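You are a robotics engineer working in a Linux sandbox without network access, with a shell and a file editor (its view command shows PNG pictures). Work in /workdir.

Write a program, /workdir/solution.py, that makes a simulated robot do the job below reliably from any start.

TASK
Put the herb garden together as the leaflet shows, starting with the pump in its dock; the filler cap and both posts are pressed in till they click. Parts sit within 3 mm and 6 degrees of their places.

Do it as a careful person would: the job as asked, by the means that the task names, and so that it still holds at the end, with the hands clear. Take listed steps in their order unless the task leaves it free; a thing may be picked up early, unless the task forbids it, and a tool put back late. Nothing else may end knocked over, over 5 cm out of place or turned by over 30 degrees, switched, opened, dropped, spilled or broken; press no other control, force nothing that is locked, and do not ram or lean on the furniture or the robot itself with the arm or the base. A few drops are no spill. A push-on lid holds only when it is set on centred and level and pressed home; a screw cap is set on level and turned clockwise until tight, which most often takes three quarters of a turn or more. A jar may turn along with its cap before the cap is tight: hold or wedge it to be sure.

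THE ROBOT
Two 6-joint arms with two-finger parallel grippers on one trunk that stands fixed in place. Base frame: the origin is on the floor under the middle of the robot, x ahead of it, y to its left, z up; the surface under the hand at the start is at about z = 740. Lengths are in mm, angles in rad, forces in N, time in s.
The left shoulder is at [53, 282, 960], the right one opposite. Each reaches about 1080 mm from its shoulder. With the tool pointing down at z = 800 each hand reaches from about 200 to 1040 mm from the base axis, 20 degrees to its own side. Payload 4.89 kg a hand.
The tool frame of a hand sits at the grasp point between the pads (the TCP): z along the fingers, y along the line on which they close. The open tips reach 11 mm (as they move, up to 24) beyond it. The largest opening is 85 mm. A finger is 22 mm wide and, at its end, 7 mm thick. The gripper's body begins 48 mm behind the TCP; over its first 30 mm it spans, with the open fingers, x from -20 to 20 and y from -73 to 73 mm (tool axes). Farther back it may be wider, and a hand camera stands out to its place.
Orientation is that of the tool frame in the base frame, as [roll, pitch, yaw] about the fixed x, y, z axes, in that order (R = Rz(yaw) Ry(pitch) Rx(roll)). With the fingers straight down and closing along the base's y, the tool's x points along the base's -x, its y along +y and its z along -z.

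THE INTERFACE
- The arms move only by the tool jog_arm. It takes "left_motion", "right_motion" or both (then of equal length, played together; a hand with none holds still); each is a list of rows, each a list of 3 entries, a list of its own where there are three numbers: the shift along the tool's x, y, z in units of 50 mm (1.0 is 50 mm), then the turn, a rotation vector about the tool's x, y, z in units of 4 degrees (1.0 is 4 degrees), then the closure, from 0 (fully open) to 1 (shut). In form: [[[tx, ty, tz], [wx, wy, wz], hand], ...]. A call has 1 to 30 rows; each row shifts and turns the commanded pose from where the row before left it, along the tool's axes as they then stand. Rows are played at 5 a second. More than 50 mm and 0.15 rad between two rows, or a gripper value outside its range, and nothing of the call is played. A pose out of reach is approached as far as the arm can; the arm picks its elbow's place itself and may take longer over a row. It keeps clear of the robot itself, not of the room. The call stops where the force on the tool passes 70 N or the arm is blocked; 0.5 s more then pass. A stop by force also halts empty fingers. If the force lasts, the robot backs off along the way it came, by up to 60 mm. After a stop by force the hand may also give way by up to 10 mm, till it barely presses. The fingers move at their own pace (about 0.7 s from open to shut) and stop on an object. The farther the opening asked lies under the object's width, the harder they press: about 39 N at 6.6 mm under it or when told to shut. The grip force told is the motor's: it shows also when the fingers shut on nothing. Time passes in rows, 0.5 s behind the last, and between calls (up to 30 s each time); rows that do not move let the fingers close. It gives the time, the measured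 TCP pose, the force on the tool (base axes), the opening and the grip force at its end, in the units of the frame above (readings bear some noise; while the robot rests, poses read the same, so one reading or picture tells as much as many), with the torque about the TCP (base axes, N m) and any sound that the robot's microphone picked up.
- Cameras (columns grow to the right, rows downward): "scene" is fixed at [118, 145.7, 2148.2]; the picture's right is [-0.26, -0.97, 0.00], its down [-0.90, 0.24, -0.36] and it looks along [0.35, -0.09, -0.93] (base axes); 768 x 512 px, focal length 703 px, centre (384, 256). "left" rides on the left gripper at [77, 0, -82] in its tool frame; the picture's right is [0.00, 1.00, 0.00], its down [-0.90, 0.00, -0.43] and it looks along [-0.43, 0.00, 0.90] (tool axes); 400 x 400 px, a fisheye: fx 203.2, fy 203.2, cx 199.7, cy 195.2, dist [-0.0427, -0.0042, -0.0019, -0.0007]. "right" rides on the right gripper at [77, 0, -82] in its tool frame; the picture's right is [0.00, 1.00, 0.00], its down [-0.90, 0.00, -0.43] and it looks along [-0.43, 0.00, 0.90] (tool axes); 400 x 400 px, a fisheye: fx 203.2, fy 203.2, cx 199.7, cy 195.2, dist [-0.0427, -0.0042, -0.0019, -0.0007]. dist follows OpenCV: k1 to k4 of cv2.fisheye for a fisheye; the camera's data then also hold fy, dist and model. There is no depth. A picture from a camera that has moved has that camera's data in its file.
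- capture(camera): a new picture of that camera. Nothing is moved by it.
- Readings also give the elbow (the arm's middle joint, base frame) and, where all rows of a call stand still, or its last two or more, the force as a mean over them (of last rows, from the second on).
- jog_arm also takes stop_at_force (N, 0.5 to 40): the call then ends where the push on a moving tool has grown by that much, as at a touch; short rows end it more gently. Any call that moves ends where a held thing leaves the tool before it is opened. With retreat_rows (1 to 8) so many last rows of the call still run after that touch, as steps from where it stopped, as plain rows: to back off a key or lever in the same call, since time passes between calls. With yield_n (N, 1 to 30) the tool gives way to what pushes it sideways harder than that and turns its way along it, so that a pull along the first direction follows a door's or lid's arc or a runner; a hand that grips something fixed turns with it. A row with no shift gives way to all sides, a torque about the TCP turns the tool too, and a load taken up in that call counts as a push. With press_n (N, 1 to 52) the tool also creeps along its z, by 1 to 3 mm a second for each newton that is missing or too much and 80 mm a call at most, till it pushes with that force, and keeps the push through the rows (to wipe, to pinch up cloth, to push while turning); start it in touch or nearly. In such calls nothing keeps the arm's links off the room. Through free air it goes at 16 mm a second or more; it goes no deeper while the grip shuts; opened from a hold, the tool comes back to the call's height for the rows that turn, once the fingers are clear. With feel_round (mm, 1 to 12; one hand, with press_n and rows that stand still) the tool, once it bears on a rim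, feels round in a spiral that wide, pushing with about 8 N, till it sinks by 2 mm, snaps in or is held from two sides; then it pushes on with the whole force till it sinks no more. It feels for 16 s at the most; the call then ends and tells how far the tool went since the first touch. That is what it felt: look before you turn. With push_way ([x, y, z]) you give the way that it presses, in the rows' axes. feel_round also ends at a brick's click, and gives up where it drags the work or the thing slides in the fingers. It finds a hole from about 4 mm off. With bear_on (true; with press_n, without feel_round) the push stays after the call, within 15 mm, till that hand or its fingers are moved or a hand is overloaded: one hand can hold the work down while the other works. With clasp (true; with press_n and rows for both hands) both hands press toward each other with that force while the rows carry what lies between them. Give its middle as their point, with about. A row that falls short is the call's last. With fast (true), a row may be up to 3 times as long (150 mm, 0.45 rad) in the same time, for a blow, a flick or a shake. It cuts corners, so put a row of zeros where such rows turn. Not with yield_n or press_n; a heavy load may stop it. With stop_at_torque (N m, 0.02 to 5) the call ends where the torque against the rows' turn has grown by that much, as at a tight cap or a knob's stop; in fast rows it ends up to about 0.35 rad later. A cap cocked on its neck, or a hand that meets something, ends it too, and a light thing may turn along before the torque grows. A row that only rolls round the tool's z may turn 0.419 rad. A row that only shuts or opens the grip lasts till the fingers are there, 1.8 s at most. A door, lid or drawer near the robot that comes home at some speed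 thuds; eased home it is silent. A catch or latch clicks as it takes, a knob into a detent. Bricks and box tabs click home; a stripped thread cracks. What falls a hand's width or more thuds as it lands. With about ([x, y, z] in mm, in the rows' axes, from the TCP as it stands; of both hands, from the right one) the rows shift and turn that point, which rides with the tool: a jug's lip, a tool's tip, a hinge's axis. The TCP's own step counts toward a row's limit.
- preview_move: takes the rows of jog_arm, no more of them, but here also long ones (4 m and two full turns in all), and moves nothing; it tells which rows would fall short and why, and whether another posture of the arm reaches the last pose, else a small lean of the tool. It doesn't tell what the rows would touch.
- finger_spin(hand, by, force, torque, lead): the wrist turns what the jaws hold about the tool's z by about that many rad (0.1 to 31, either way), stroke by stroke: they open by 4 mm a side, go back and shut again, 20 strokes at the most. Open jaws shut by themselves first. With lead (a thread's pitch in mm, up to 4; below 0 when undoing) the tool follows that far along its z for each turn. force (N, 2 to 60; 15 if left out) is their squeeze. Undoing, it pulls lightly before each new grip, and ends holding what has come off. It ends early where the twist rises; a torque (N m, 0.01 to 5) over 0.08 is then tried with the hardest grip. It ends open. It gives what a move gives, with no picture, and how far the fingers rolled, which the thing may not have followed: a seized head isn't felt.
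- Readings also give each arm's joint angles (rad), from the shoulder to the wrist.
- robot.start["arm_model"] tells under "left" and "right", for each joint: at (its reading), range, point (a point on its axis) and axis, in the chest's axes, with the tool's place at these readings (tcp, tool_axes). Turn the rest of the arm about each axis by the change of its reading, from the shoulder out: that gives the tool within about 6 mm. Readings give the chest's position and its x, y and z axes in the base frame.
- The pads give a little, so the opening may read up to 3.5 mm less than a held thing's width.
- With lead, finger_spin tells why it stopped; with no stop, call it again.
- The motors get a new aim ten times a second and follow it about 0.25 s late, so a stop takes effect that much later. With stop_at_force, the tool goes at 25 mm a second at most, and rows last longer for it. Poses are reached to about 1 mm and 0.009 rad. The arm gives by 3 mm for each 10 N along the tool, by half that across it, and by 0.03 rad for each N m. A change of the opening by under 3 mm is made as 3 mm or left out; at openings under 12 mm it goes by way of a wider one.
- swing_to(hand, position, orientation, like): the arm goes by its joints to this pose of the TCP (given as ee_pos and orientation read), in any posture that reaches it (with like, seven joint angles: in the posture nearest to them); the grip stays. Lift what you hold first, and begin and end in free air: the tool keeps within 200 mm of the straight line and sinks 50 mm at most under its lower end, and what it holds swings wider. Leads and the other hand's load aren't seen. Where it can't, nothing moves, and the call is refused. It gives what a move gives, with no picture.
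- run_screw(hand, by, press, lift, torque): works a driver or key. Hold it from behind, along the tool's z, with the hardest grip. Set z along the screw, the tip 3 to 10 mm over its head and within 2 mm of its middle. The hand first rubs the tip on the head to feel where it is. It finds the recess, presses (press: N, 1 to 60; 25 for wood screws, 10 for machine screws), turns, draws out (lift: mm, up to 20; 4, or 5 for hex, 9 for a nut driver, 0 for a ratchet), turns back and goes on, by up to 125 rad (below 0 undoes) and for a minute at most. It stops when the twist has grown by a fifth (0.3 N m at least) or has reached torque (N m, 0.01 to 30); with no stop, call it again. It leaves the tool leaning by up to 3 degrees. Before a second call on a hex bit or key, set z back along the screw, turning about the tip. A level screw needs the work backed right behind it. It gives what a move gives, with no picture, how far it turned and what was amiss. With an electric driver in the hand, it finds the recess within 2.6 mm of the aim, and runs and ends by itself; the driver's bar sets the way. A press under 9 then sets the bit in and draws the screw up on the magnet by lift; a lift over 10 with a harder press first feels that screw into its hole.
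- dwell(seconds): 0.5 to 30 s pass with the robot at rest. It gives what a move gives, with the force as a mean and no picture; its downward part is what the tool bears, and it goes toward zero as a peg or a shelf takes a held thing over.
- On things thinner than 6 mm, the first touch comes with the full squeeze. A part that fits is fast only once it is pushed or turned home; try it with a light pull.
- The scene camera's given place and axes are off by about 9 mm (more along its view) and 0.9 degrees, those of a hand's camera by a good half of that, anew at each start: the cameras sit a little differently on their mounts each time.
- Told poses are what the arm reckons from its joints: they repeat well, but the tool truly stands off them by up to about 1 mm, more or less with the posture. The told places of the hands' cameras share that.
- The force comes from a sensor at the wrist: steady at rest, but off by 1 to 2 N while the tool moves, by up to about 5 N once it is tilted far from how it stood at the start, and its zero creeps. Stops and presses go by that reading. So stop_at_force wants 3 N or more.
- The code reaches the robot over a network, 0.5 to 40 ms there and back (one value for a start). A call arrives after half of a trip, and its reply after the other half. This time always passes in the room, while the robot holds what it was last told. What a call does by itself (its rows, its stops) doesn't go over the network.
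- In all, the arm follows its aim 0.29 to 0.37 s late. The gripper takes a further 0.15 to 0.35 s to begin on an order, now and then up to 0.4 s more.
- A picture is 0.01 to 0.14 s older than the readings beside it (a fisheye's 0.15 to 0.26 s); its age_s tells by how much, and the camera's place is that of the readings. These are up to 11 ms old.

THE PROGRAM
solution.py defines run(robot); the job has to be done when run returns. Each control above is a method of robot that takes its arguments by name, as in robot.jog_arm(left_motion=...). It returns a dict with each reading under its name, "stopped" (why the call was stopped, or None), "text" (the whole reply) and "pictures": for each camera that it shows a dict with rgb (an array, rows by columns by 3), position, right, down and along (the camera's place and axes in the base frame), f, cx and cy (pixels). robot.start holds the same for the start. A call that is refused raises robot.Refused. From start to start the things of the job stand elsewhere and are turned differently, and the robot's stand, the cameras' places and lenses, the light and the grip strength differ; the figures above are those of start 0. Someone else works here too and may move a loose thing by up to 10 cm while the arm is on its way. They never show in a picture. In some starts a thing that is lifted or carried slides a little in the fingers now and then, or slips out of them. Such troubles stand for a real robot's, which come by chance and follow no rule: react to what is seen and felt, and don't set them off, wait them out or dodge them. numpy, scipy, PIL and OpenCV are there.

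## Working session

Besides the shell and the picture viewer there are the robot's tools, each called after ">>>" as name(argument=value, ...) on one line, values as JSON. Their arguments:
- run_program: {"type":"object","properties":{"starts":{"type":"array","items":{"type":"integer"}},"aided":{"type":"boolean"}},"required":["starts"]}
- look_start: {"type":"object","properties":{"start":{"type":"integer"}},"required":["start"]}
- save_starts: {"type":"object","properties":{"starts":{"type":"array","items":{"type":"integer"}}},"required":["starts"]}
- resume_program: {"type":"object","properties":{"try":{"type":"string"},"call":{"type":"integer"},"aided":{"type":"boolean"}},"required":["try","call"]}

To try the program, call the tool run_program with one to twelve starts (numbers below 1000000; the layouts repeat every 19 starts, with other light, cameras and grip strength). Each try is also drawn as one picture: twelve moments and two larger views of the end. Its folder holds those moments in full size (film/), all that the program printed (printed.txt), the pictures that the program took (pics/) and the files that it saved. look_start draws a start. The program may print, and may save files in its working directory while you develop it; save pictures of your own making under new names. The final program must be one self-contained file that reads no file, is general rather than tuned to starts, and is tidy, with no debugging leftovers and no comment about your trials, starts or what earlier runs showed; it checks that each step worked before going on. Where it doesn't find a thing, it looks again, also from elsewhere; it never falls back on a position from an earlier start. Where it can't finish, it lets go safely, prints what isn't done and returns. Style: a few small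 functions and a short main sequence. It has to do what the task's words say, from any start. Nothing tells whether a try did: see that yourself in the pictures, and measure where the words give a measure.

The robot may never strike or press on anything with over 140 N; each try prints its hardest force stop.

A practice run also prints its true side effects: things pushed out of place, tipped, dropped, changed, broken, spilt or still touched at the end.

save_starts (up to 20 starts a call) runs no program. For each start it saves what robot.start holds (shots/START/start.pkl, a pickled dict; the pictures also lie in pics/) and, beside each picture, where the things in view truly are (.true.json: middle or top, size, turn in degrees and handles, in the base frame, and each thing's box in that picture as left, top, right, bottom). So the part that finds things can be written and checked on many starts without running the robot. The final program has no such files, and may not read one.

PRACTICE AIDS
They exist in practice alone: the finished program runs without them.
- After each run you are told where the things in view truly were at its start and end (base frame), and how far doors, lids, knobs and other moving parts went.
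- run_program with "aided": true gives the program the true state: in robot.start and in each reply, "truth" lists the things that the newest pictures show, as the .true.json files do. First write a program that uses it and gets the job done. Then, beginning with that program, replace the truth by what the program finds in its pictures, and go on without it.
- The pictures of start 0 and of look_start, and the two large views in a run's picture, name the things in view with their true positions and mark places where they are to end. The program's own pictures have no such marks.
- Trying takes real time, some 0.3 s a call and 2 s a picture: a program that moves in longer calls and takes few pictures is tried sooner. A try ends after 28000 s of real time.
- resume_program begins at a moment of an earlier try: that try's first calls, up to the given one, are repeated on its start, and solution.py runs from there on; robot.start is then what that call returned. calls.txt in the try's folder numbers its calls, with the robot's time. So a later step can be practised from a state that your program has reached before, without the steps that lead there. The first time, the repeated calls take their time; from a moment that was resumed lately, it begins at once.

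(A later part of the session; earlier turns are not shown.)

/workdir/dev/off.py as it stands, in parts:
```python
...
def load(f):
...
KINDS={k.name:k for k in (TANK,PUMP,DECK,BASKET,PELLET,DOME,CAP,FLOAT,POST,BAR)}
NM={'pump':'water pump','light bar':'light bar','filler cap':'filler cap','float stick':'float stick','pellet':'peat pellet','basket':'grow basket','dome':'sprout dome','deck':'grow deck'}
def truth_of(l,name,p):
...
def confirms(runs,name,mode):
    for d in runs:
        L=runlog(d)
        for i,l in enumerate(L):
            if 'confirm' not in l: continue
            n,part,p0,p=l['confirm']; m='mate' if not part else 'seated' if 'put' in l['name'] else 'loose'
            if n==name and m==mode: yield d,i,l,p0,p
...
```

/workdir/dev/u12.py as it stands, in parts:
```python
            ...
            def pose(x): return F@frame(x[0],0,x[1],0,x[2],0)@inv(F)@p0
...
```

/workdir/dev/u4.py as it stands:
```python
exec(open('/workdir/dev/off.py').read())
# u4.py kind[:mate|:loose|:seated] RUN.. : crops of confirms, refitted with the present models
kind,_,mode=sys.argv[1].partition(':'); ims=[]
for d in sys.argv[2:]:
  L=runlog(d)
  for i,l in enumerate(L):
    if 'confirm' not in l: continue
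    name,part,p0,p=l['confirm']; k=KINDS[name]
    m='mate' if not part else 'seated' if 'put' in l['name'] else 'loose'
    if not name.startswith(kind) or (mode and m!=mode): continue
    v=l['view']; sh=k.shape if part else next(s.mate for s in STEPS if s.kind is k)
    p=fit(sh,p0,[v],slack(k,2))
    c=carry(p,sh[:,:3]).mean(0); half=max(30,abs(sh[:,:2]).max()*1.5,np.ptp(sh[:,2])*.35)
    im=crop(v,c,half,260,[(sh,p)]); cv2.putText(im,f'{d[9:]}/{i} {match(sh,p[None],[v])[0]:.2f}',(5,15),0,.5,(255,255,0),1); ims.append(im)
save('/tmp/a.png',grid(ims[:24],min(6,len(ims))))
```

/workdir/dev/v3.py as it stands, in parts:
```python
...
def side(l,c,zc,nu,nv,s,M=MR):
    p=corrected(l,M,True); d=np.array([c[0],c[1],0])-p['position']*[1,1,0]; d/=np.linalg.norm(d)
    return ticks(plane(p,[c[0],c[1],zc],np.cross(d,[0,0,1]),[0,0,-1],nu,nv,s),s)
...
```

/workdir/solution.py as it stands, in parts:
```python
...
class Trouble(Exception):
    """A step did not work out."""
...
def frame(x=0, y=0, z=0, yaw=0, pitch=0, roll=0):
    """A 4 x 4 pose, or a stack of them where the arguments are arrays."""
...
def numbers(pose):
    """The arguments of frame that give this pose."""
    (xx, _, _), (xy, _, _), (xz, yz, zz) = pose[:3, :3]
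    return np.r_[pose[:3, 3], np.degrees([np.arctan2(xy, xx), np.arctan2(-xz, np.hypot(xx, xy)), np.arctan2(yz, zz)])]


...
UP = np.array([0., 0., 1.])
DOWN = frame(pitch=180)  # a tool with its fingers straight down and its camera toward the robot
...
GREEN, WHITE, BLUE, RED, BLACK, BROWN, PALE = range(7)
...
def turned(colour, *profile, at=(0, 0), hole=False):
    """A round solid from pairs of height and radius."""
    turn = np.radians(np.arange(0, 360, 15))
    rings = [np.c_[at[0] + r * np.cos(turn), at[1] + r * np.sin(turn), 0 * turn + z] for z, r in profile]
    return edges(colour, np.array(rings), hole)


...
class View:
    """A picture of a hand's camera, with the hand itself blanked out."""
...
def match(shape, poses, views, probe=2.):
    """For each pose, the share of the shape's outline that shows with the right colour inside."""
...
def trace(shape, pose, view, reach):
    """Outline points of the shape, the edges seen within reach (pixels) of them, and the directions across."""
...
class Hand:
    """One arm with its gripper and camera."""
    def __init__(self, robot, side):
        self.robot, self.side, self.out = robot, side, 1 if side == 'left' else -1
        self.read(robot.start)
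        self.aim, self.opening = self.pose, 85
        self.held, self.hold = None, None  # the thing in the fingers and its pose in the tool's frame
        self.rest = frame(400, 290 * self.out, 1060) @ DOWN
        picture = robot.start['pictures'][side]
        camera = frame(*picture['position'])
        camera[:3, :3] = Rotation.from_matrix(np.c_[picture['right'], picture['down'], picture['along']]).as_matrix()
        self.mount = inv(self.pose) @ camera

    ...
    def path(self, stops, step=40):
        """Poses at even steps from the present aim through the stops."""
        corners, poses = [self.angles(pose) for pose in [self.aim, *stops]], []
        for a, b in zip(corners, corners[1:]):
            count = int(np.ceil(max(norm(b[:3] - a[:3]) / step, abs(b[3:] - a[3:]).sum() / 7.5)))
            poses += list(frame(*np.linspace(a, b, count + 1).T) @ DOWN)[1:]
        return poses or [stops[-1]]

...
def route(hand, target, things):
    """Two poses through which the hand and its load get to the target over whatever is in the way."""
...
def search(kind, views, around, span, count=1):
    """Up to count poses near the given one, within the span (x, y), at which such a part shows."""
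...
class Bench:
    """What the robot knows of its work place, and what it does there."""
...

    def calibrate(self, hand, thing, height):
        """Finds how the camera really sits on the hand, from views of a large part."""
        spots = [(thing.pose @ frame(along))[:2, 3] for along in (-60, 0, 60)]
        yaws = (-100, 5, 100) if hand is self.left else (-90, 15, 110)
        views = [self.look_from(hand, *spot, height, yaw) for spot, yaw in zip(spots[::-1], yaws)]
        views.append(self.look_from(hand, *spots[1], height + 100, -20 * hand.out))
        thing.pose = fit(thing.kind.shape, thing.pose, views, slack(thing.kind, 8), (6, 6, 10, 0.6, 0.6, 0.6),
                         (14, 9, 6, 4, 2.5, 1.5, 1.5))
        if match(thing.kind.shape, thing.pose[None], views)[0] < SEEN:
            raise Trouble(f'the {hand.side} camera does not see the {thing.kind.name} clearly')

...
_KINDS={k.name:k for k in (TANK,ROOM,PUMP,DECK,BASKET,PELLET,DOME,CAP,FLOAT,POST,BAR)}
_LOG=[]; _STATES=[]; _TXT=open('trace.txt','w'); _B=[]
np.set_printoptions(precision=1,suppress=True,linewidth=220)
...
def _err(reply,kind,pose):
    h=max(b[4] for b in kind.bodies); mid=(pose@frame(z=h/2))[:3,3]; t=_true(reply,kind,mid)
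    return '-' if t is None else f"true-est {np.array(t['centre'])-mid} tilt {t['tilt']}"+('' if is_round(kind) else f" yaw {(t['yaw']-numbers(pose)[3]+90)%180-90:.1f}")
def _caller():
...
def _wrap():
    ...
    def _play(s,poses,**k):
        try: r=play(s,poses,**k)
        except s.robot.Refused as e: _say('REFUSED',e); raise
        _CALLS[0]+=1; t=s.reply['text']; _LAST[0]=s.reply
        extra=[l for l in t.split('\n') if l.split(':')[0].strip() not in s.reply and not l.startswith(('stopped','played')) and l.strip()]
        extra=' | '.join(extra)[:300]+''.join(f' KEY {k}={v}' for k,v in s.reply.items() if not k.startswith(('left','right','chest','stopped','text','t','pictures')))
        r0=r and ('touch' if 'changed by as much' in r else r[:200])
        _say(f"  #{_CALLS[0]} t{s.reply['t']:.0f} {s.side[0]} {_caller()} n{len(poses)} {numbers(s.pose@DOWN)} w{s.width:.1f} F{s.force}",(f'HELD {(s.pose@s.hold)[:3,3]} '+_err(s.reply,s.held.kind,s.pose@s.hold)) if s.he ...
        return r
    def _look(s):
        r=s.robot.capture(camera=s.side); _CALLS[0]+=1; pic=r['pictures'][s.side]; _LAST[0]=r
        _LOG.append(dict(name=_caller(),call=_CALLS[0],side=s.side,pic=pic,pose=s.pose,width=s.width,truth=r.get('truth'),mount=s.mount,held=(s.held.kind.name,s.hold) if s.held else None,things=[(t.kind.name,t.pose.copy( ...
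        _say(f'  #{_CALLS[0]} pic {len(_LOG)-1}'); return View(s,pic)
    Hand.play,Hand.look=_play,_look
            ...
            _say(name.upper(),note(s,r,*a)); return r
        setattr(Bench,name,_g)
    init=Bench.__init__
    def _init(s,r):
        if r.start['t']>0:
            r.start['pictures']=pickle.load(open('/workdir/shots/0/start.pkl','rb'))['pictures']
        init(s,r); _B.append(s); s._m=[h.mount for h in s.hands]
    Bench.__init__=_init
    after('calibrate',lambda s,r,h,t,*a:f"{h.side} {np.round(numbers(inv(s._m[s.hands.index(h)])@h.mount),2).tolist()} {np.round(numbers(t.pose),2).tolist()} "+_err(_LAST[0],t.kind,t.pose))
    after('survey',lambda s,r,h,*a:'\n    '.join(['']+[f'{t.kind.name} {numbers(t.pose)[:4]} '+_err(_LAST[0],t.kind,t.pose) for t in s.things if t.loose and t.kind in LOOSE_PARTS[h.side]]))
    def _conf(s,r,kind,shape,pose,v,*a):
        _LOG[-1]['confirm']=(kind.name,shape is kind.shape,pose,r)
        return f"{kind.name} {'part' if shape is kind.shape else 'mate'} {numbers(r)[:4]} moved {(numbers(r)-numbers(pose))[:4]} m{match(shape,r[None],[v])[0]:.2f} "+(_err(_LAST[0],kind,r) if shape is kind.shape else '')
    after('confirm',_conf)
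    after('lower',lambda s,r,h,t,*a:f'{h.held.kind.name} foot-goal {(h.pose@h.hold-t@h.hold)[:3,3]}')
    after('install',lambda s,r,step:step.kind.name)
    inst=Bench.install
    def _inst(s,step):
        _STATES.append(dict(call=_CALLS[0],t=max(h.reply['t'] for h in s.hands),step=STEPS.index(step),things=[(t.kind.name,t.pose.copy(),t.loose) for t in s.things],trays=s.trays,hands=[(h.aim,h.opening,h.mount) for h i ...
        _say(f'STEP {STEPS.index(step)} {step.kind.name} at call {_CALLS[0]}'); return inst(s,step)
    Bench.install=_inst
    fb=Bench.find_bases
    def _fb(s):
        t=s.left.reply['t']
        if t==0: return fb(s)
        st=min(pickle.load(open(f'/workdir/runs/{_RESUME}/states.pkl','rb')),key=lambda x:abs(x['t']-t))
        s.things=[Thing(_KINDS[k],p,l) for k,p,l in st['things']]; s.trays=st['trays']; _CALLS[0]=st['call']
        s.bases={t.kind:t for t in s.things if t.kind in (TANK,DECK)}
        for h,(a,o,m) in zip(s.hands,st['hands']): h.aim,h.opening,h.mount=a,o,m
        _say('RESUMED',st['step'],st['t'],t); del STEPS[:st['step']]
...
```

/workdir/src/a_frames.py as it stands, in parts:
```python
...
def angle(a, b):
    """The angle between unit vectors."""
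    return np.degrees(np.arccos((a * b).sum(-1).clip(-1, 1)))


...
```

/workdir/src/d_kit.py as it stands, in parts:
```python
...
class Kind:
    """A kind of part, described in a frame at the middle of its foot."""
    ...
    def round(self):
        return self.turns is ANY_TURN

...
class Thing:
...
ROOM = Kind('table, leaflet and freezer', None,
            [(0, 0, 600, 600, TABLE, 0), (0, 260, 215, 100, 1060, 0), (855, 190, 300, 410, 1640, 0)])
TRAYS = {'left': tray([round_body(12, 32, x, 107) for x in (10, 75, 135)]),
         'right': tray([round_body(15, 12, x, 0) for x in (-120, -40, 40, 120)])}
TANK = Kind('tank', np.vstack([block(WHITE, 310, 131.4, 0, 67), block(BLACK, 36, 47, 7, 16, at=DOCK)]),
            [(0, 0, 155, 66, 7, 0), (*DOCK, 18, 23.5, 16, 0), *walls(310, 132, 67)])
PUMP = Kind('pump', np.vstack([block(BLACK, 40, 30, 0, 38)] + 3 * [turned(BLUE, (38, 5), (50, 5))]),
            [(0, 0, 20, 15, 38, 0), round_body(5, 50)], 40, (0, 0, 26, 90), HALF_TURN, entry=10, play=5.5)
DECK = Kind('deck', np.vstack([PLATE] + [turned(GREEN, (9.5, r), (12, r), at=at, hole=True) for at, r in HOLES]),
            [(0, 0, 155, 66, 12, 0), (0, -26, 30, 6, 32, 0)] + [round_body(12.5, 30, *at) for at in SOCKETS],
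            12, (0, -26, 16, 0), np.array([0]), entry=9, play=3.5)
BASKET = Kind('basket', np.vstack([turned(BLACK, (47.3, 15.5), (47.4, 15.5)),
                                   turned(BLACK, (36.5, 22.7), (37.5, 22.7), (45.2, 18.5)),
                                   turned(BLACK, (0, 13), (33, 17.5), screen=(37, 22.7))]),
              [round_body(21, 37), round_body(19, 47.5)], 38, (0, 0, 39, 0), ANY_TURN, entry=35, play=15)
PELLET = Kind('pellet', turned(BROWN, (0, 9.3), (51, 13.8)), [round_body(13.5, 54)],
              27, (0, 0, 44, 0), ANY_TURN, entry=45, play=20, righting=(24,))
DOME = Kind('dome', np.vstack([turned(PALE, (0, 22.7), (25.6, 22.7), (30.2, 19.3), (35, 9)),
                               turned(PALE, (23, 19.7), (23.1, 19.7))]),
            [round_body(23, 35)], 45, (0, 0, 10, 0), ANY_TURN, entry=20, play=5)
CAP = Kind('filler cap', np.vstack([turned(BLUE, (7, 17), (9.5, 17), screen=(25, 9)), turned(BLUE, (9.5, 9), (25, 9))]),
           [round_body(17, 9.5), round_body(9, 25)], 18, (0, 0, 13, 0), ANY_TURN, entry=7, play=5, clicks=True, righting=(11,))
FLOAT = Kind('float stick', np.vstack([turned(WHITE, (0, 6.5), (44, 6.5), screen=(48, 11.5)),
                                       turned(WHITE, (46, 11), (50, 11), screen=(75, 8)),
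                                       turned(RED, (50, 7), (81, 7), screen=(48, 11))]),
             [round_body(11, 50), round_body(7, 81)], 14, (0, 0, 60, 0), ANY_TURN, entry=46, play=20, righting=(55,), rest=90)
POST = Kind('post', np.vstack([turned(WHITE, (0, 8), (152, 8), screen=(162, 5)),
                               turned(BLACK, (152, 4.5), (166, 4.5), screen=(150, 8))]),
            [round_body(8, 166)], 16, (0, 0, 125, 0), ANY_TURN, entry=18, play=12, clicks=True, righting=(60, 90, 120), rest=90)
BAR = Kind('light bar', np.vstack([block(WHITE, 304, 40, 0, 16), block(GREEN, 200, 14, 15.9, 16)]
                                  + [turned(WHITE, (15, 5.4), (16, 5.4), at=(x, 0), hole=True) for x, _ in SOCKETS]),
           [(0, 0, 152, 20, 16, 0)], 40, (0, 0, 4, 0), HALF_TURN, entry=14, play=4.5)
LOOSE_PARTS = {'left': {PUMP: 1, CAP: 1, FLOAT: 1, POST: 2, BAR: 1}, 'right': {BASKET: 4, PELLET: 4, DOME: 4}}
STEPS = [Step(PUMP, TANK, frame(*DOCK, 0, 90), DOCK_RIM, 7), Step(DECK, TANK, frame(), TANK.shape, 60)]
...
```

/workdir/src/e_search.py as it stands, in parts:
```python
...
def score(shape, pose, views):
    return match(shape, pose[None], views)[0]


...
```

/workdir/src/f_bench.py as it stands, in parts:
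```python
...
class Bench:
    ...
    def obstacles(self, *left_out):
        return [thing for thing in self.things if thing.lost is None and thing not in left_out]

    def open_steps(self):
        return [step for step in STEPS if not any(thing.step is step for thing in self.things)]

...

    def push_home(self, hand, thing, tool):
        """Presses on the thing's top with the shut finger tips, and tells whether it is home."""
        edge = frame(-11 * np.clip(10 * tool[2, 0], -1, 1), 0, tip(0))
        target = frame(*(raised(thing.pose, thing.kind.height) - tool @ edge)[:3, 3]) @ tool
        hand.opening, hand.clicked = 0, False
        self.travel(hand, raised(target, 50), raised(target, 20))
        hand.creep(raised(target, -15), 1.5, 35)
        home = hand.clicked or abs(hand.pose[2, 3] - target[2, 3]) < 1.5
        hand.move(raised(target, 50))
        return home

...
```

```bash
cd /workdir && python - <<'P'
s=open('src/d_kit.py').read()
s=s.replace('''POST = Kind('post', np.vstack([turned(WHITE, (0, 8), (152, 8), screen=(162, 5)),
                               turned(BLACK, (152, 4.5), (166, 4.5), screen=(150, 8))]),
''','''POST = Kind('post', np.vstack([TUBE[TUBE[:, 2] > 0], turned(BLACK, (152, 4.5), (166, 4.5), screen=(150, 8))]),
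''')
s=s.replace("PINS = ","TUBE = turned(PALE, *((z, 8) for z in np.linspace(0, 152, 7)), screen=(162, 5))\nPINS = ")
open('src/d_kit.py','w').write(s)
P
cat > dev/trace.py <<'P'


# ======== development tracing (not part of the final program)
import pickle, time, traceback, sys, glob, os
_NM={'pump':'water pump','light bar':'light bar','filler cap':'filler cap','float stick':'float stick','pellet':'peat pellet','basket':'grow basket','dome':'sprout dome','deck':'grow deck'}
_KINDS={k.name:k for k in (TANK,ROOM,PUMP,DECK,BASKET,PELLET,DOME,CAP,FLOAT,POST,BAR)}; _KINDS.update(TRAYS); _KN={v:k for k,v in _KINDS.items()}
_LOG=[]; _STATES=[]; _TXT=open('trace.txt','w'); _B=[]; _START=int(os.getcwd().split('start')[-1])
np.set_printoptions(precision=1,suppress=True,linewidth=220)
def _say(*a): print(*a,file=_TXT,flush=True)
def _true(reply,kind,p):
    c=[t for t in reply.get('truth') or [] if t['name']==_NM.get(kind.name)]
    return min(c,key=lambda t:norm(np.array(t['centre'])-p)) if c else None
def _err(reply,kind,pose):
    mid=(pose@frame(z=kind.height/2))[:3,3]; t=_true(reply,kind,mid)
    return '-' if t is None else f"true-est {np.array(t['centre'])-mid} tilt {t['tilt']}"+('' if kind.round else f" yaw {(t['yaw']-numbers(pose)[3]+90)%180-90:.1f}")
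def _caller():
    f=sys._getframe(2); n=[]
    while f and len(n)<3:
        if not f.f_code.co_name.startswith(('_','<')): n.append(f.f_code.co_name)
        f=f.f_back
    return '/'.join(n[::-1])
def _things(s): return [(_KN[t.kind],t.pose.copy(),t.step and STEPS.index(t.step),t.lost) for t in s.things]
def _pose(k,p): return f'{(p@frame(z=k.height/2))[:3,3]} tilt {angle(p[:3,2],UP):.0f}'
_CALLS=[0]; _LAST=[{}]; _STEP=[None]
def _wrap():
    play,look,read=Hand.play,Hand.look,Hand.read
    def _play(s,poses,**k):
        held=s.held; t0=s.reply['t']
        try: return play(s,poses,**k)
        finally:
            _CALLS[0]+=s.reply['t']!=t0; r=s.reply['stopped']; _LAST[0]=s.reply
            r0=r and ('touch' if 'changed by as much' in r else r[:200])
            _say(f"  #{_CALLS[0]} t{s.reply['t']:.0f} {s.side[0]} {_caller()} n{len(poses)} {numbers(s.pose@DOWN)} lag{(s.pose-poses[-1])[:3,3]} w{s.width:.1f} F{s.force}",(f'HELD {(s.pose@s.hold)[:3,3]} '+_err(s.reply,held.kind,s.pose@s.hold)) if held else '',('STOP '+r0) if r else '',f"HEARD {s.reply['heard']}" if s.reply.get('heard') else '')
    def _look(s):
        r=s.robot.capture(camera=s.side); _CALLS[0]+=1; pic=r['pictures'][s.side]; _LAST[0]=r
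        _LOG.append(dict(name=_caller(),call=_CALLS[0],side=s.side,pic=pic,pose=s.pose,width=s.width,truth=r.get('truth'),mount=s.mount,things=_things(_B[0]),step=_STEP[0]))
        _say(f'  #{_CALLS[0]} pic {len(_LOG)-1}'); _B[0]._view=View(s,pic); return _B[0]._view
    Hand.play,Hand.look=_play,_look
    def after(name,note):
        f=getattr(Bench,name)
        def _g(s,*a,**k):
            try: r=f(s,*a,**k)
            except Trouble as e:
                if not hasattr(e,'said'): _say('TROUBLE',name,e); e.said=1
                raise
            _say(name.upper(),note(s,r,*a)); return r
        setattr(Bench,name,_g)
    init=Bench.__init__
    def _init(s,r):
        if r.start['t']>0: r.start['pictures']=pickle.load(open('/workdir/shots/0/start.pkl','rb'))['pictures']
        init(s,r); _B.append(s); s._m=[h.mount for h in s.hands]
    Bench.__init__=_init
    g=globals(); fit0,plan0,refine0=g['fit'],g['plan'],g['refine']; last=[None]; fits=[]
    def _fit(*a,**k): last[0]=fit0(*a,**k); return last[0]
    def _plan(hands,thing,goal,o):
        r=plan0(hands,thing,goal,o); last.append(f"{r[1] and r[1].side[0]}{r[0]:.0f}"); return r
    def _refine(kind,pose,views):
        r=refine0(kind,pose,views); fits.append(r); return r
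    g['fit'],g['plan'],g['refine']=_fit,_plan,_refine
    after('calibrate',lambda s,r,h,t,*a:f"{h.side} {np.round(numbers(inv(s._m[s.hands.index(h)])@h.mount),2).tolist()} {np.round(numbers(t.pose),2).tolist()} "+_err(_LAST[0],t.kind,t.pose))
    after('survey',lambda s,r,h,*a:'\n    '.join(['']+[f'{t.kind.name} {numbers(t.pose)[:4]} '+('LOST' if t.lost is not None else _err(_LAST[0],t.kind,t.pose)) for t in s.things if t.kind in LOOSE_PARTS[h.side] or t.kind is TRAYS[h.side]]))
    def _conf(s,r,hand,kind,shape,pose,tool):
        q=last[0]; _LOG[-1]['confirm']=(kind.name,shape is kind.shape,pose,q)
        return f"{kind.name} {'part' if shape is kind.shape else 'mate'} {numbers(q)[:4]} moved {(numbers(q)-numbers(pose))} m{score(shape,q,[s._view]):.2f} "+(_err(_LAST[0],kind,q) if shape is kind.shape else '')
    after('locate',_conf)
    after('lower',lambda s,r,h,t,*a:f'{h.held.kind.name} foot-goal {(h.pose@h.hold-t@h.hold)[:3,3]}')
    after('push_home',lambda s,r,*a:r)
    def _found(s,r,t):
        o=f"{t.kind.name} {_pose(t.kind,t.pose)} m{fits[-1][0]:.2f} {_err(_LAST[0],t.kind,t.pose)} | others {np.sort([f[0] for f in fits[:-1]])[::-1][:6].round(2).tolist()}"; fits.clear(); return o
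    after('find',_found)
    after('inspect',lambda s,r:f"{numbers(s.bases[TANK].pose)[:4]} lost {[t.kind.name for t in s.things if t.lost is not None]}")
    after('take',lambda s,r,h,t,g_:f"{t.kind.name} {h.side} pitch {numbers(g_@DOWN)[4]:.0f} plan {last[-1]}")
    after('install',lambda s,r,step:step.kind.name); after('explore',lambda s,r:'')
    inst=Bench.install
    def _inst(s,step):
        _STEP[0]=STEPS.index(step)
        _STATES.append(dict(call=_CALLS[0],t=max(h.reply['t'] for h in s.hands),step=_STEP[0],things=_things(s),hands=[(h.aim,h.opening,h.mount) for h in s.hands]))
        _say(f'STEP {_STEP[0]} {step.kind.name} at call {_CALLS[0]}'); return inst(s,step)
    Bench.install=_inst
    ex=Bench.explore
    def _ex(s):
        t=s.left.reply['t']
        if not _RESUME: return ex(s)
        st=min(pickle.load(open(f'/workdir/runs/{_RESUME}/states.pkl','rb')),key=lambda x:abs(x['t']-t))
        s.things=[Thing(_KINDS[k],p,None if i is None else STEPS[i],l) for k,p,i,l in st['things']]; _CALLS[0]=st['call']
        s.bases={t.kind:t for t in s.things if t.kind in (TANK,DECK,ROOM)}; s.explored=True
        for h,(a,o,m) in zip(s.hands,st['hands']): h.aim,h.opening,h.mount=a,o,m
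        _say('RESUMED',st['step'],st['t'],t)
    Bench.explore=_ex
    travel=Bench.travel; drops=dict(_DROPS.get(_START,{}))
    def _travel(s,hand,*stops):
        if hand.held and _STEP[0] in drops:   # practice: let go on the way
            poses=hand.path([*route(hand,stops[0],s.obstacles(hand.held)),stops[0]],25); k=max(1,int(len(poses)*drops.pop(_STEP[0])))
            thing,hand.held=hand.held,None
            if k>4: hand.play(poses[:k-4][-30:]) if k<=34 else (hand.play(poses[:k-34]),hand.play(poses[k-34:k-4]))
            rows=poses[max(k-4,0):k+2]; out=[]; aim=hand.aim
            for i,p in enumerate(rows):
                d=inv(aim)@p; aim=p
                out.append([list(d[:3,3]/50),list(Rotation.from_matrix(d[:3,:3]).as_rotvec(degrees=True)/4),1 if i<len(rows)-4 else 1-(thing.kind.width+14)/85])
            hand.read(hand.robot.jog_arm(**{hand.side+'_motion':out})); _CALLS[0]+=1; hand.aim=hand.pose; hand.opening=thing.kind.width+14
            thing.lost=hand.pose@hand.hold; raise Trouble(f'the {thing.kind.name} was let go for practice')
        return travel(s,hand,*stops)
    Bench.travel=_travel
_run=run
def run(robot):
    t0=time.time(); _wrap()
    try: _run(robot)
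    except Exception: _say(traceback.format_exc()); print('EXC',traceback.format_exc()[-120:])
    if _B: _say('OPEN',[STEPS.index(s) for s in _B[0].open_steps()])
    pickle.dump(_LOG,open('log.pkl','wb')); pickle.dump(_STATES,open('states.pkl','wb')); _say('real',time.time()-t0,'cpu',time.process_time())
P
cat > dev/mk.sh <<'P'
#!/bin/bash
# dev/mk.sh final | dev/mk.sh [run dir to resume from] ; practice drops come from dev/drops.py
cd /workdir; python - "$@" <<'Q'
import glob,sys
s='\n'.join(open(f).read() for f in sorted(glob.glob('src/*.py')))
if 'final' not in sys.argv: s+=open('dev/trace.py').read()+f'_RESUME={(sys.argv[1:] or [None])[0]!r}\n'+open('dev/drops.py').read()
open('solution.py','w').write(s); compile(s,'s','exec'); print(len(s.split('\n')),'lines')
Q
P
echo '_DROPS={}' > dev/drops.py
cat > dev/sum.py <<'P'
import sys,re,glob
# one line per step: scores, probes, depth; -q prints only steps with something unusual
quiet='-q' in sys.argv
for d in [g.split('/')[-1] for a in sys.argv[1:] if a!='-q' for g in sorted(glob.glob(f'/workdir/runs/{a}' if 'start' in a else f'/workdir/runs/{a}_*'))]:
    cur=dict(h='explore',c=[],n=0,odd=False); out=[cur]; tail=''; t=0
    for l in open(f'/workdir/runs/{d}/trace.txt'):
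        m=re.match(r'  #\d+ t(\d+)',l); t=m[1] if m else t
        if l.startswith('STEP'):
            cur=dict(h=l.split(' at call')[0][5:]+'@'+l.split()[-1],c=[],n=0,odd=False); out.append(cur)
        elif l.startswith('LOCATE'):
            m=re.search(r'(part|mate) \[.*?\] moved \[(.*?)\] m([\d.-]+) ?(true-est \[(.*?)\])?',l); mv=m[2].split()
            cur['c'].append(f"{m[1][0]}{m[3]}({mv[0]},{mv[1]})"+(f"e({','.join(m[5].split()[:2])})" if m[5] and not quiet else '')); cur['odd']|=float(m[3])<0.5
        elif 'lower/creep' in l: cur['n']+=1
        elif l.startswith('TAKE'): cur['c'].append(l.split()[-5][0]+l.split()[-3])
        elif l.startswith('LOWER'): cur['c'].append(f"n{cur['n']}["+' '.join(l.split('[')[1].split(']')[0].split())+']'); cur['odd']|=cur['n']>1; cur['n']=0
        elif l.startswith('TROUBLE'): cur['c'].append('!! '+l[8:100].strip()); cur['odd']=True
        elif l.startswith(('FIND','INSPECT','PUSH')): cur['c'].append('\n      '+' '.join(l.split())); cur['odd']=True
        elif 'LOST' in l: cur['c'].append(l.split()[0]+' LOST'); cur['odd']=True
        elif l.startswith(('OPEN','real','Traceback')): tail+=' '+l.strip()[:22]
        if 'HEARD' in l: cur['c'].append(l.split('HEARD ')[1].strip()+('*' if 'put/creep' in l else ''))
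    print('==',d,'t',t,tail)
    for c in out:
        if c['odd'] or not quiet: print(c['h'],*c['c'])
P
sed -i "s/m='mate' if not part else 'seated' if 'put' in l\['name'\] else 'loose'/m='mate' if not part else 'loose' if ('take' in l['name']) else 'seated'/" dev/off.py dev/u4.py; dev/mk.sh
```

```text
1101 lines
```

>>> run_program(starts=[0,2,3,5], aided=true)

```text
start 0: the program ran to its end; ended at 2676 s after 984 calls; force stops 0; side effects: none; picture: runs/013_start0/film.png
truly, at the start (base frame, mm): water pump middle [565.0, 415.0, 769.0], turned 3.0 degrees; grow deck middle [702.0, 249.0, 760.0], turned 3.0 degrees; grow basket middle [571.0, -220.0, 768.0], turned 114.0 degrees; peat pellet middle [597.0, -336.0, 771.0], turned -92.0 degrees; sprout dome middle [594.0, -424.0, 761.0], turned -92.0 degrees; grow basket middle [680.0, -251.0, 768.0], turned -92.0 degrees; peat pellet middle [677.0, -339.0, 771.0], turned -92.0 degrees; sprout dome middle [674.0, -427.0, 761.0], turned -92.0 degrees; grow basket middle [753.0, -270.0, 768.0], turned 92.0 degrees; peat pellet middle [727.0, -351.0, 771.0], turned 152.0 degrees; sprout dome middle [754.0, -429.0, 761.0], turned -92.0 degrees; grow basket middle [818.0, -233.0, 768.0], turned -51.0 degrees; peat pellet middle [841.0, -372.0, 771.0], turned -104.0 degrees; sprout dome middle [837.0, -448.0, 761.0], turned -111.0 degrees; float stick middle [704.0, 421.0, 784.0], turned -87.0 degrees; light bar middle [697.0, 367.0, 752.0], turned 3.0 degrees
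truly, at the end (base frame, mm): water pump middle [757.0, -140.0, 772.0], turned 180.0 degrees; grow deck middle [746.0, -13.0, 816.0], turned -90.0 degrees; grow basket middle [768.0, 71.0, 801.0], turned 147.0 degrees; peat pellet middle [768.0, 71.0, 807.0], turned -20.0 degrees; sprout dome middle [768.0, 71.0, 833.0], turned 48.0 degrees; grow basket middle [769.0, 14.0, 801.0], turned -35.0 degrees; peat pellet middle [768.0, 14.0, 807.0], turned -33.0 degrees; sprout dome middle [768.0, 14.0, 833.0], turned -2.0 degrees; grow basket middle [769.0, -42.0, 801.0], turned 142.0 degrees; peat pellet middle [768.0, -42.0, 807.0], turned -107.0 degrees; sprout dome middle [769.0, -42.0, 833.0], turned 106.0 degrees; grow basket middle [769.0, -97.0, 801.0], turned 38.0 degrees; peat pellet middle [770.0, -98.0, 807.0], turned -15.0 degrees; sprout dome middle [833.0, -229.0, 761.0], turned -5.0 degrees; float stick middle [704.0, 421.0, 784.0], turned -87.0 degrees; light bar middle [697.0, 367.0, 752.0], turned 3.0 degrees
Looking again, as the dome does not go into its seat.
Looking again, as the dome does not go into its seat.
Looking again, as the dome does not go into its seat.
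Looking again, as the dome does not go into its seat.
Looking again, as the dome does not go into its seat.
Looking again, as the dome does not go into its seat.
Looking again, as the dome does not go into its seat.
Looking again, as the right hand has no free way.
Looking again, as the dome does not go into its seat.
Looking again, as the dome does not go into its seat.
Looking again, as the fingers did not get the dome.
Looking again, as no hand can bring the dome to its seat.
Looking again, as no hand can bring the dome to its seat.
Looking again, as no hand can bring the dome to its seat.
Looking again, as no hand can bring the dome to its seat.
Not done: the dome is not in its place.
Not done: the filler cap is not in its place.
Not done: the float stick is not in its place.
Not done: the post is not in its place.
Not done: the post is not in its place.
Not done: the light bar is not in its place.

start 2: the program ran to its end; ended at 2494 s after 833 calls; force stops 0; side effects: none; picture: runs/013_start2/film.png
truly, at the start (base frame, mm): water pump middle [717.0, 366.0, 769.0], turned 1.0 degrees; grow deck middle [851.0, 198.0, 760.0], turned 1.0 degrees; grow basket middle [724.0, -273.0, 768.0], turned 58.0 degrees; peat pellet middle [790.0, -377.0, 771.0], turned -108.0 degrees; sprout dome middle [740.0, -445.0, 761.0], turned 127.0 degrees; grow basket middle [835.0, -290.0, 768.0], turned -90.0 degrees; peat pellet middle [911.0, -335.0, 771.0], turned -104.0 degrees; sprout dome middle [843.0, -491.0, 761.0], turned 156.0 degrees; grow basket middle [920.0, -261.0, 768.0], turned 106.0 degrees; peat pellet middle [881.0, -406.0, 771.0], turned 139.0 degrees; sprout dome middle [914.0, -466.0, 761.0], turned -90.0 degrees;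 grow basket middle [995.0, -290.0, 768.0], turned -90.0 degrees; peat pellet middle [970.0, -392.0, 771.0], turned -96.0 degrees; sprout dome middle [994.0, -466.0, 761.0], turned -90.0 degrees; float stick middle [857.0, 370.0, 784.0], turned -89.0 degrees; light bar middle [848.0, 317.0, 752.0], turned 1.0 degrees
truly, at the end (base frame, mm): grow deck middle [896.0, -64.0, 816.0], turned -90.0 degrees; grow basket middle [917.0, 20.0, 801.0], turned 103.0 degrees; peat pellet middle [918.0, 21.0, 807.0], turned -44.0 degrees; sprout dome middle [917.0, 19.0, 833.0], turned -112.0 degrees; grow basket middle [917.0, -37.0, 801.0], turned -41.0 degrees; peat pellet middle [917.0, -91.0, 807.0], turned -57.0 degrees; sprout dome middle [917.0, -37.0, 833.0], turned -150.0 degrees; grow basket middle [917.0, -91.0, 801.0], turned 103.0 degrees; peat pellet middle [918.0, -36.0, 807.0], turned -173.0 degrees; sprout dome middle [917.0, -90.0, 833.0], turned -1.0 degrees; grow basket middle [917.0, -147.0, 801.0], turned -38.0 degrees; peat pellet middle [918.0, -146.0, 807.0], turned -45.0 degrees; sprout dome middle [916.0, -147.0, 833.0], turned -1.0 degrees; float stick middle [857.0, 370.0, 784.0], turned -89.0 degrees; light bar middle [848.0, 317.0, 752.0], turned 1.0 degrees; filler cap middle [860.0, -164.0, 819.0], turned -79.0 degrees
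Looking again, as the dome does not go into its seat.
Looking again, as the dome does not go into its seat.
Looking again, as the dome does not go into its seat.
Looking again, as the dome does not go into its seat.
Looking again, as the dome does not go into its seat.
Looking again, as the right hand has no free way.
Looking again, as the right hand has no free way.
Looking again, as the left arm fell short.
Looking again, as the seat of the filler cap does not show.
Looking again, as the seat of the filler cap does not show.
Looking again, as the seat of the filler cap does not show.
Looking again, as the seat of the filler cap does not show.
Looking again, as the seat of the filler cap does not show.
Looking again, as the seat of the filler cap does not show.
Looking again, as the seat of the filler cap does not show.
Not done: the filler cap is not in its place.
Not done: the float stick is not in its place.
Not done: the post is not in its place.
Not done: the post is not in its place.
Not done: the light bar is not in its place.

start 3: the program ran to its end; ended at 2081 s after 756 calls; force stops 0; side effects: none; picture: runs/013_start3/film.png
truly, at the start (base frame, mm): water pump middle [555.0, 526.0, 769.0], turned -1.0 degrees; grow deck middle [683.0, 352.0, 760.0], turned -1.0 degrees; grow basket middle [591.0, -200.0, 768.0], turned -108.0 degrees; peat pellet middle [556.0, -273.0, 771.0], turned -159.0 degrees; sprout dome middle [625.0, -269.0, 761.0], turned -164.0 degrees; grow basket middle [661.0, -191.0, 768.0], turned 130.0 degrees; peat pellet middle [690.0, -258.0, 771.0], turned -70.0 degrees; sprout dome middle [665.0, -339.0, 761.0], turned -87.0 degrees; grow basket middle [801.0, -191.0, 768.0], turned -1.0 degrees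; peat pellet middle [740.0, -273.0, 771.0], turned -176.0 degrees; sprout dome middle [756.0, -360.0, 761.0], turned -68.0 degrees; grow basket middle [812.0, -121.0, 768.0], turned 94.0 degrees; peat pellet middle [819.0, -242.0, 771.0], turned -87.0 degrees; sprout dome middle [825.0, -330.0, 761.0], turned -87.0 degrees; float stick middle [722.0, 516.0, 784.0], turned -89.0 degrees; light bar middle [685.0, 471.0, 752.0], turned -1.0 degrees
truly, at the end (base frame, mm): grow deck middle [745.0, 86.0, 816.0], turned -90.0 degrees; grow basket middle [767.0, 171.0, 801.0], turned -76.0 degrees; peat pellet middle [768.0, 170.0, 807.0], turned -108.0 degrees; sprout dome middle [767.0, 172.0, 833.0], turned 32.0 degrees; grow basket middle [767.0, 115.0, 801.0], turned -180.0 degrees; peat pellet middle [766.0, 114.0, 807.0], turned 1.0 degrees; sprout dome middle [767.0, 115.0, 833.0], turned 73.0 degrees; grow basket middle [766.0, 58.0, 801.0], turned 90.0 degrees; peat pellet middle [764.0, 58.0, 807.0], turned -93.0 degrees; sprout dome middle [765.0, 58.0, 833.0], turned 89.0 degrees; grow basket middle [767.0, 1.0, 801.0], turned 104.0 degrees; peat pellet middle [766.0, 2.0, 807.0], turned 4.0 degrees; sprout dome middle [767.0, 2.0, 833.0], turned 54.0 degrees; float stick middle [709.0, 186.0, 808.0], turned -110.0 degrees; light bar middle [685.0, 471.0, 752.0], turned -1.0 degrees; filler cap middle [708.0, -14.0, 819.0], turned -171.0 degrees
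Looking again, as the dome does not go into its seat.
Looking again, as the dome does not go into its seat.
Looking again, as the dome does not go into its seat.
Looking again, as the dome does not go into its seat.
Looking again, as the left arm fell short.
Looking again, as the seat of the post does not show.
Looking again, as the seat of the post does not show.
Looking again, as the seat of the post does not show.
Looking again, as the seat of the post does not show.
Looking again, as the seat of the post does not show.
Looking again, as the seat of the post does not show.
Looking again, as the seat of the post does not show.
Looking again, as the seat of the post does not show.
Looking again, as the seat of the post does not show.
Looking again, as the seat of the post does not show.
Not done: the post is not in its place.
Not done: the post is not in its place.
Not done: the light bar is not in its place.

start 5: the program ran to its end; ended at 1940 s after 600 calls; force stops 0; side effects: none; picture: runs/013_start5/film.png
truly, at the start (base frame, mm): water pump middle [710.0, 372.0, 769.0], turned 5.0 degrees; grow deck middle [855.0, 213.0, 760.0], turned 5.0 degrees; grow basket middle [725.0, -356.0, 768.0], turned -27.0 degrees; peat pellet middle [753.0, -432.0, 771.0], turned -81.0 degrees; sprout dome middle [741.0, -500.0, 761.0], turned -84.0 degrees; grow basket middle [814.0, -293.0, 768.0], turned -62.0 degrees; peat pellet middle [811.0, -403.0, 771.0], turned -84.0 degrees; sprout dome middle [820.0, -491.0, 761.0], turned -84.0 degrees; grow basket middle [881.0, -307.0, 768.0], turned -84.0 degrees; peat pellet middle [856.0, -369.0, 771.0], turned -93.0 degrees; sprout dome middle [888.0, -477.0, 761.0], turned -119.0 degrees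; grow basket middle [960.0, -299.0, 768.0], turned -84.0 degrees; peat pellet middle [939.0, -359.0, 771.0], turned -43.0 degrees; sprout dome middle [971.0, -453.0, 761.0], turned -150.0 degrees; float stick middle [875.0, 386.0, 784.0], turned -151.0 degrees; light bar middle [844.0, 331.0, 752.0], turned 5.0 degrees
truly, at the end (base frame, mm): grow deck middle [895.0, -64.0, 816.0], turned -90.0 degrees; grow basket middle [918.0, 20.0, 801.0], turned 22.0 degrees; peat pellet middle [918.0, 21.0, 807.0], turned -23.0 degrees; sprout dome middle [918.0, 19.0, 833.0], turned -14.0 degrees; grow basket middle [916.0, -36.0, 801.0], turned -13.0 degrees; peat pellet middle [916.0, -37.0, 807.0], turned -55.0 degrees; sprout dome middle [916.0, -36.0, 833.0], turned -15.0 degrees; grow basket middle [916.0, -93.0, 801.0], turned -70.0 degrees; peat pellet middle [916.0, -92.0, 807.0], turned -43.0 degrees; sprout dome middle [877.0, -290.0, 761.0], turned -71.0 degrees; grow basket middle [916.0, -148.0, 801.0], turned -54.0 degrees; peat pellet middle [916.0, -149.0, 807.0], turned 16.0 degrees; sprout dome middle [971.0, -453.0, 761.0], turned -150.0 degrees; float stick middle [875.0, 386.0, 784.0], turned -151.0 degrees; light bar middle [844.0, 331.0, 752.0], turned 5.0 degrees; filler cap middle [781.0, 379.0, 756.0], turned -85.0 degrees
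Looking again, as the dome does not sit right.
Looking again, as the dome does not sit right.
Looking again, as the dome slipped out of the fingers.
Looking again, as no hand can bring the dome to its seat.
Looking again, as no hand can bring the dome to its seat.
Looking again, as no hand can bring the dome to its seat.
Looking again, as no hand can bring the dome to its seat.
Looking again, as no hand can bring the dome to its seat.
Looking again, as no hand can bring the dome to its seat.
Looking again, as no hand can bring the dome to its seat.
Looking again, as no hand can bring the dome to its seat.
Looking again, as no hand can bring the dome to its seat.
Looking again, as no hand can bring the dome to its seat.
Looking again, as no hand can bring the dome to its seat.
Looking again, as no hand can bring the dome to its seat.
Not done: the dome is not in its place.
Not done: the dome is not in its place.
Not done: the filler cap is not in its place.
Not done: the float stick is not in its place.
Not done: the post is not in its place.
Not done: the post is not in its place.
Not done: the light bar is not in its place.
```

```bash
cd /workdir && sed -i 's/^_run=run$/_run=run; _print=print; print=lambda *a,**k:_print(*a,**{"file":_TXT,"flush":True,**k})/; s/; print(.EXC.,/; _print("EXC",/' dev/trace.py && python dev/sum.py 013_start0 | cut -c1-230 | head -40
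```

```text
== 013_start0 t 2676  OPEN [13, 14, 15, 16,  real 1761.354201078415
explore
0 pump@32 m0.56(-0.8,0.3) p0.78(-0.1,0.3)e(1.,-0.5) l-10 n1[0.5 0.4 0.2] p0.82(-0.,0.7)e(0.4,-0.4)
1 deck@51 m0.88(0.,0.5) p0.88(-0.1,0.1)e(0.,-0.1) l-0 n1[-0.1 0.3 0.8] p0.80(0.5,-0.1)e(-0.3,-0.8)
2 basket@75 m0.92(-0.1,0.1) p0.97(-0.,-0.)e(-0.,0.) r-10 n1[0.5 0.4 -0.] p0.90(-0.1,0.7)e(-0.2,0.3)
3 basket@90 m0.92(-0.3,-0.1) p0.95(-0.,0.)e(0.2,-0.2) r-0 n1[0.6 -0.2 0.3] p0.93(0.5,0.2)e(-0.3,0.1)
4 basket@105 m0.94(-0.,0.2) p0.95(0.3,0.3)e(-0.2,0.4) r-0 n1[0.4 0.6 0.2] p0.93(0.6,0.1)e(-0.2,-0.1)
5 basket@120 m0.92(0.1,0.2) p0.87(-0.5,0.2)e(0.,-0.1) r-0 n1[0.3 0.3 -0.2] p0.92(0.3,0.3)e(0.3,0.6)
6 pellet@135 m0.71(-0.2,0.9) p1.00(0.5,0.2)e(0.4,0.3) r-10 n1[0.5 -1.2 0.2] p0.96(-0.3,-0.6)e(0.1,-0.1)
7 pellet@150 m0.79(-0.,-0.1) p1.00(0.7,0.3)e(0.5,-0.1) r-10 n1[-0.3 0. 0.2] p0.97(-0.5,0.1)e(-0.5,0.2)
8 pellet@165 m0.80(0.5,0.7) p1.00(0.,-0.)e(-0.,0.7) r-0 n1[0.2 -0.1 0.4] p0.94(0.1,-0.4)e(-0.4,-0.1)
9 pellet@180 m0.75(0.2,1.) p1.00(-1.,1.)e(0.4,0.3) r-10 n1[0.3 -0.2 0.8] p0.94(0.2,-1.)e(0.2,0.2)
10 dome@195 m0.70(-0.9,1.3) p0.93(0.2,-1.1)e(0.4,-0.3) r-10 !! lower the dome does not go into its seat 
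      INSPECT [745.1 -12.9 740. -90.2] lost ['dome'] 
      FIND dome [ 594.6 -423.8 760.7] tilt 0 m0.92 true-est [-0.6 -0.2 0.3] tilt 0 | others [0.88, 0.87, 0.87, 0.87, 0.87, 0.87]
10 dome@261 m0.68(-0.3,0.4) p0.95(0.1,-0.2)e(-0.7,0.) r-10 !! lower the dome does not go into its seat 
      INSPECT [745.4 -13. 740. -90.3] lost ['dome'] 
      FIND dome [ 593.5 -424. 760.6] tilt 0 m0.93 true-est [-0.5 0. 0.4] tilt 0 | others [0.9, 0.88, 0.83, 0.83, 0.83, 0.83]
10 dome@327 m0.69(-0.2,-1.3) p0.91(0.,-0.4)e(-0.5,0.4) r-10 !! lower the dome does not go into its seat 
      INSPECT [745.4 -12.9 740. -90.3] lost ['dome'] 
      FIND dome [ 592.9 -426.7 762. ] tilt 0 m0.91 true-est [ 0.1 0.7 -1. ] tilt 0 | others [0.88, 0.87, 0.87, 0.83, 0.83, 0.83]
10 dome@394 m0.70(0.1,0.9) p0.92(-0.1,0.2)e(0.2,0.5) r-10 !! lower the dome does not go into its seat 
      INSPECT [745. -12.7 740. -90.2] lost ['dome'] 
      FIND dome [ 593. -426.6 761.3] tilt 0 m0.91 true-est [-0. -0.4 -0.3] tilt 0 | others [0.87, 0.84, 0.84, 0.84, 0.84, 0.84]
10 dome@462 m0.70(-0.7,-0.5) p0.95(0.1,-0.1)e(-0.1,-0.3) r-10 !! lower the dome does not go into its seat 
      INSPECT [744.8 -12.6 740. -90.1] lost ['dome'] 
      FIND dome [ 593.8 -427.1 760.3] tilt 0 m0.92 true-est [0.2 0.1 0.7] tilt 0 | others [0.88, 0.87, 0.85, 0.85, 0.85, 0.84]
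10 dome@528 m0.79(-1.,1.2) p0.84(1.1,0.3)e(-0.9,-0.2) r10 n1[0.1 -0.7 4.5] p0.63(-0.1,-0.2)e(-0.,0.)
11 dome@546 m0.75(0.1,-0.6) p0.91(-0.1,-0.2)e(0.3,-0.6) r-20 n9[0.7 -0.5 -0.6] p0.84(0.4,-0.5)e(0.6,0.2)
12 dome@578 m0.77(1.5,-0.4) p0.87(0.1,-0.7)e(0.3,0.3) r-20 !! lower the dome does not go into its seat 
      INSPECT [746.1 -13. 740. -90.1] lost ['dome'] 
      FIND dome [ 752.3 -428.8 762.3] tilt 0 m0.89 true-est [-0.3 -0.2 -1.3] tilt 0 | others [0.86, 0.82, 0.82, 0.82, 0.82, 0.82]
12 dome@645 m0.73(-0.,-1.) p0.91(0.,-0.1)e(-0.3,-0.2) r20 !! lower the dome does not go into its seat 
      INSPECT [746. -13. 740. -90.] lost ['dome'] !! find the right hand has no free way 
      INSPECT [746. -13.3 740. -90.1] lost ['dome'] 
      FIND dome [ 749. -429.8 762.8] tilt 0 m0.90 true-est [ 0. -0.2 -1.8] tilt 0 | others [0.87, 0.87, 0.86, 0.83, 0.83, 0.82]
12 dome@731 m0.75(0.3,-0.6) p0.88(-0.1,-0.3)e(0.1,0.1) r20 n4[0.6 1. 1.] p0.70(1.2,0.3)e(-0.5,0.1)
13 dome@754 m0.82(0.6,0.7) p0.87(0.5,1.4)e(-0.1,0.2) r-20 !! lower the dome does not go into its seat thud 
      INSPECT [746. -13.5 740. -90. ] lost ['dome'] 
      FIND dome [ 833.9 -229.8 768.7] tilt 0 m0.81 true-est [-2.9 4.8 -2.7] tilt 90 | others [0.81, 0.81, 0.81, 0.8, 0.8, 0.79]
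```

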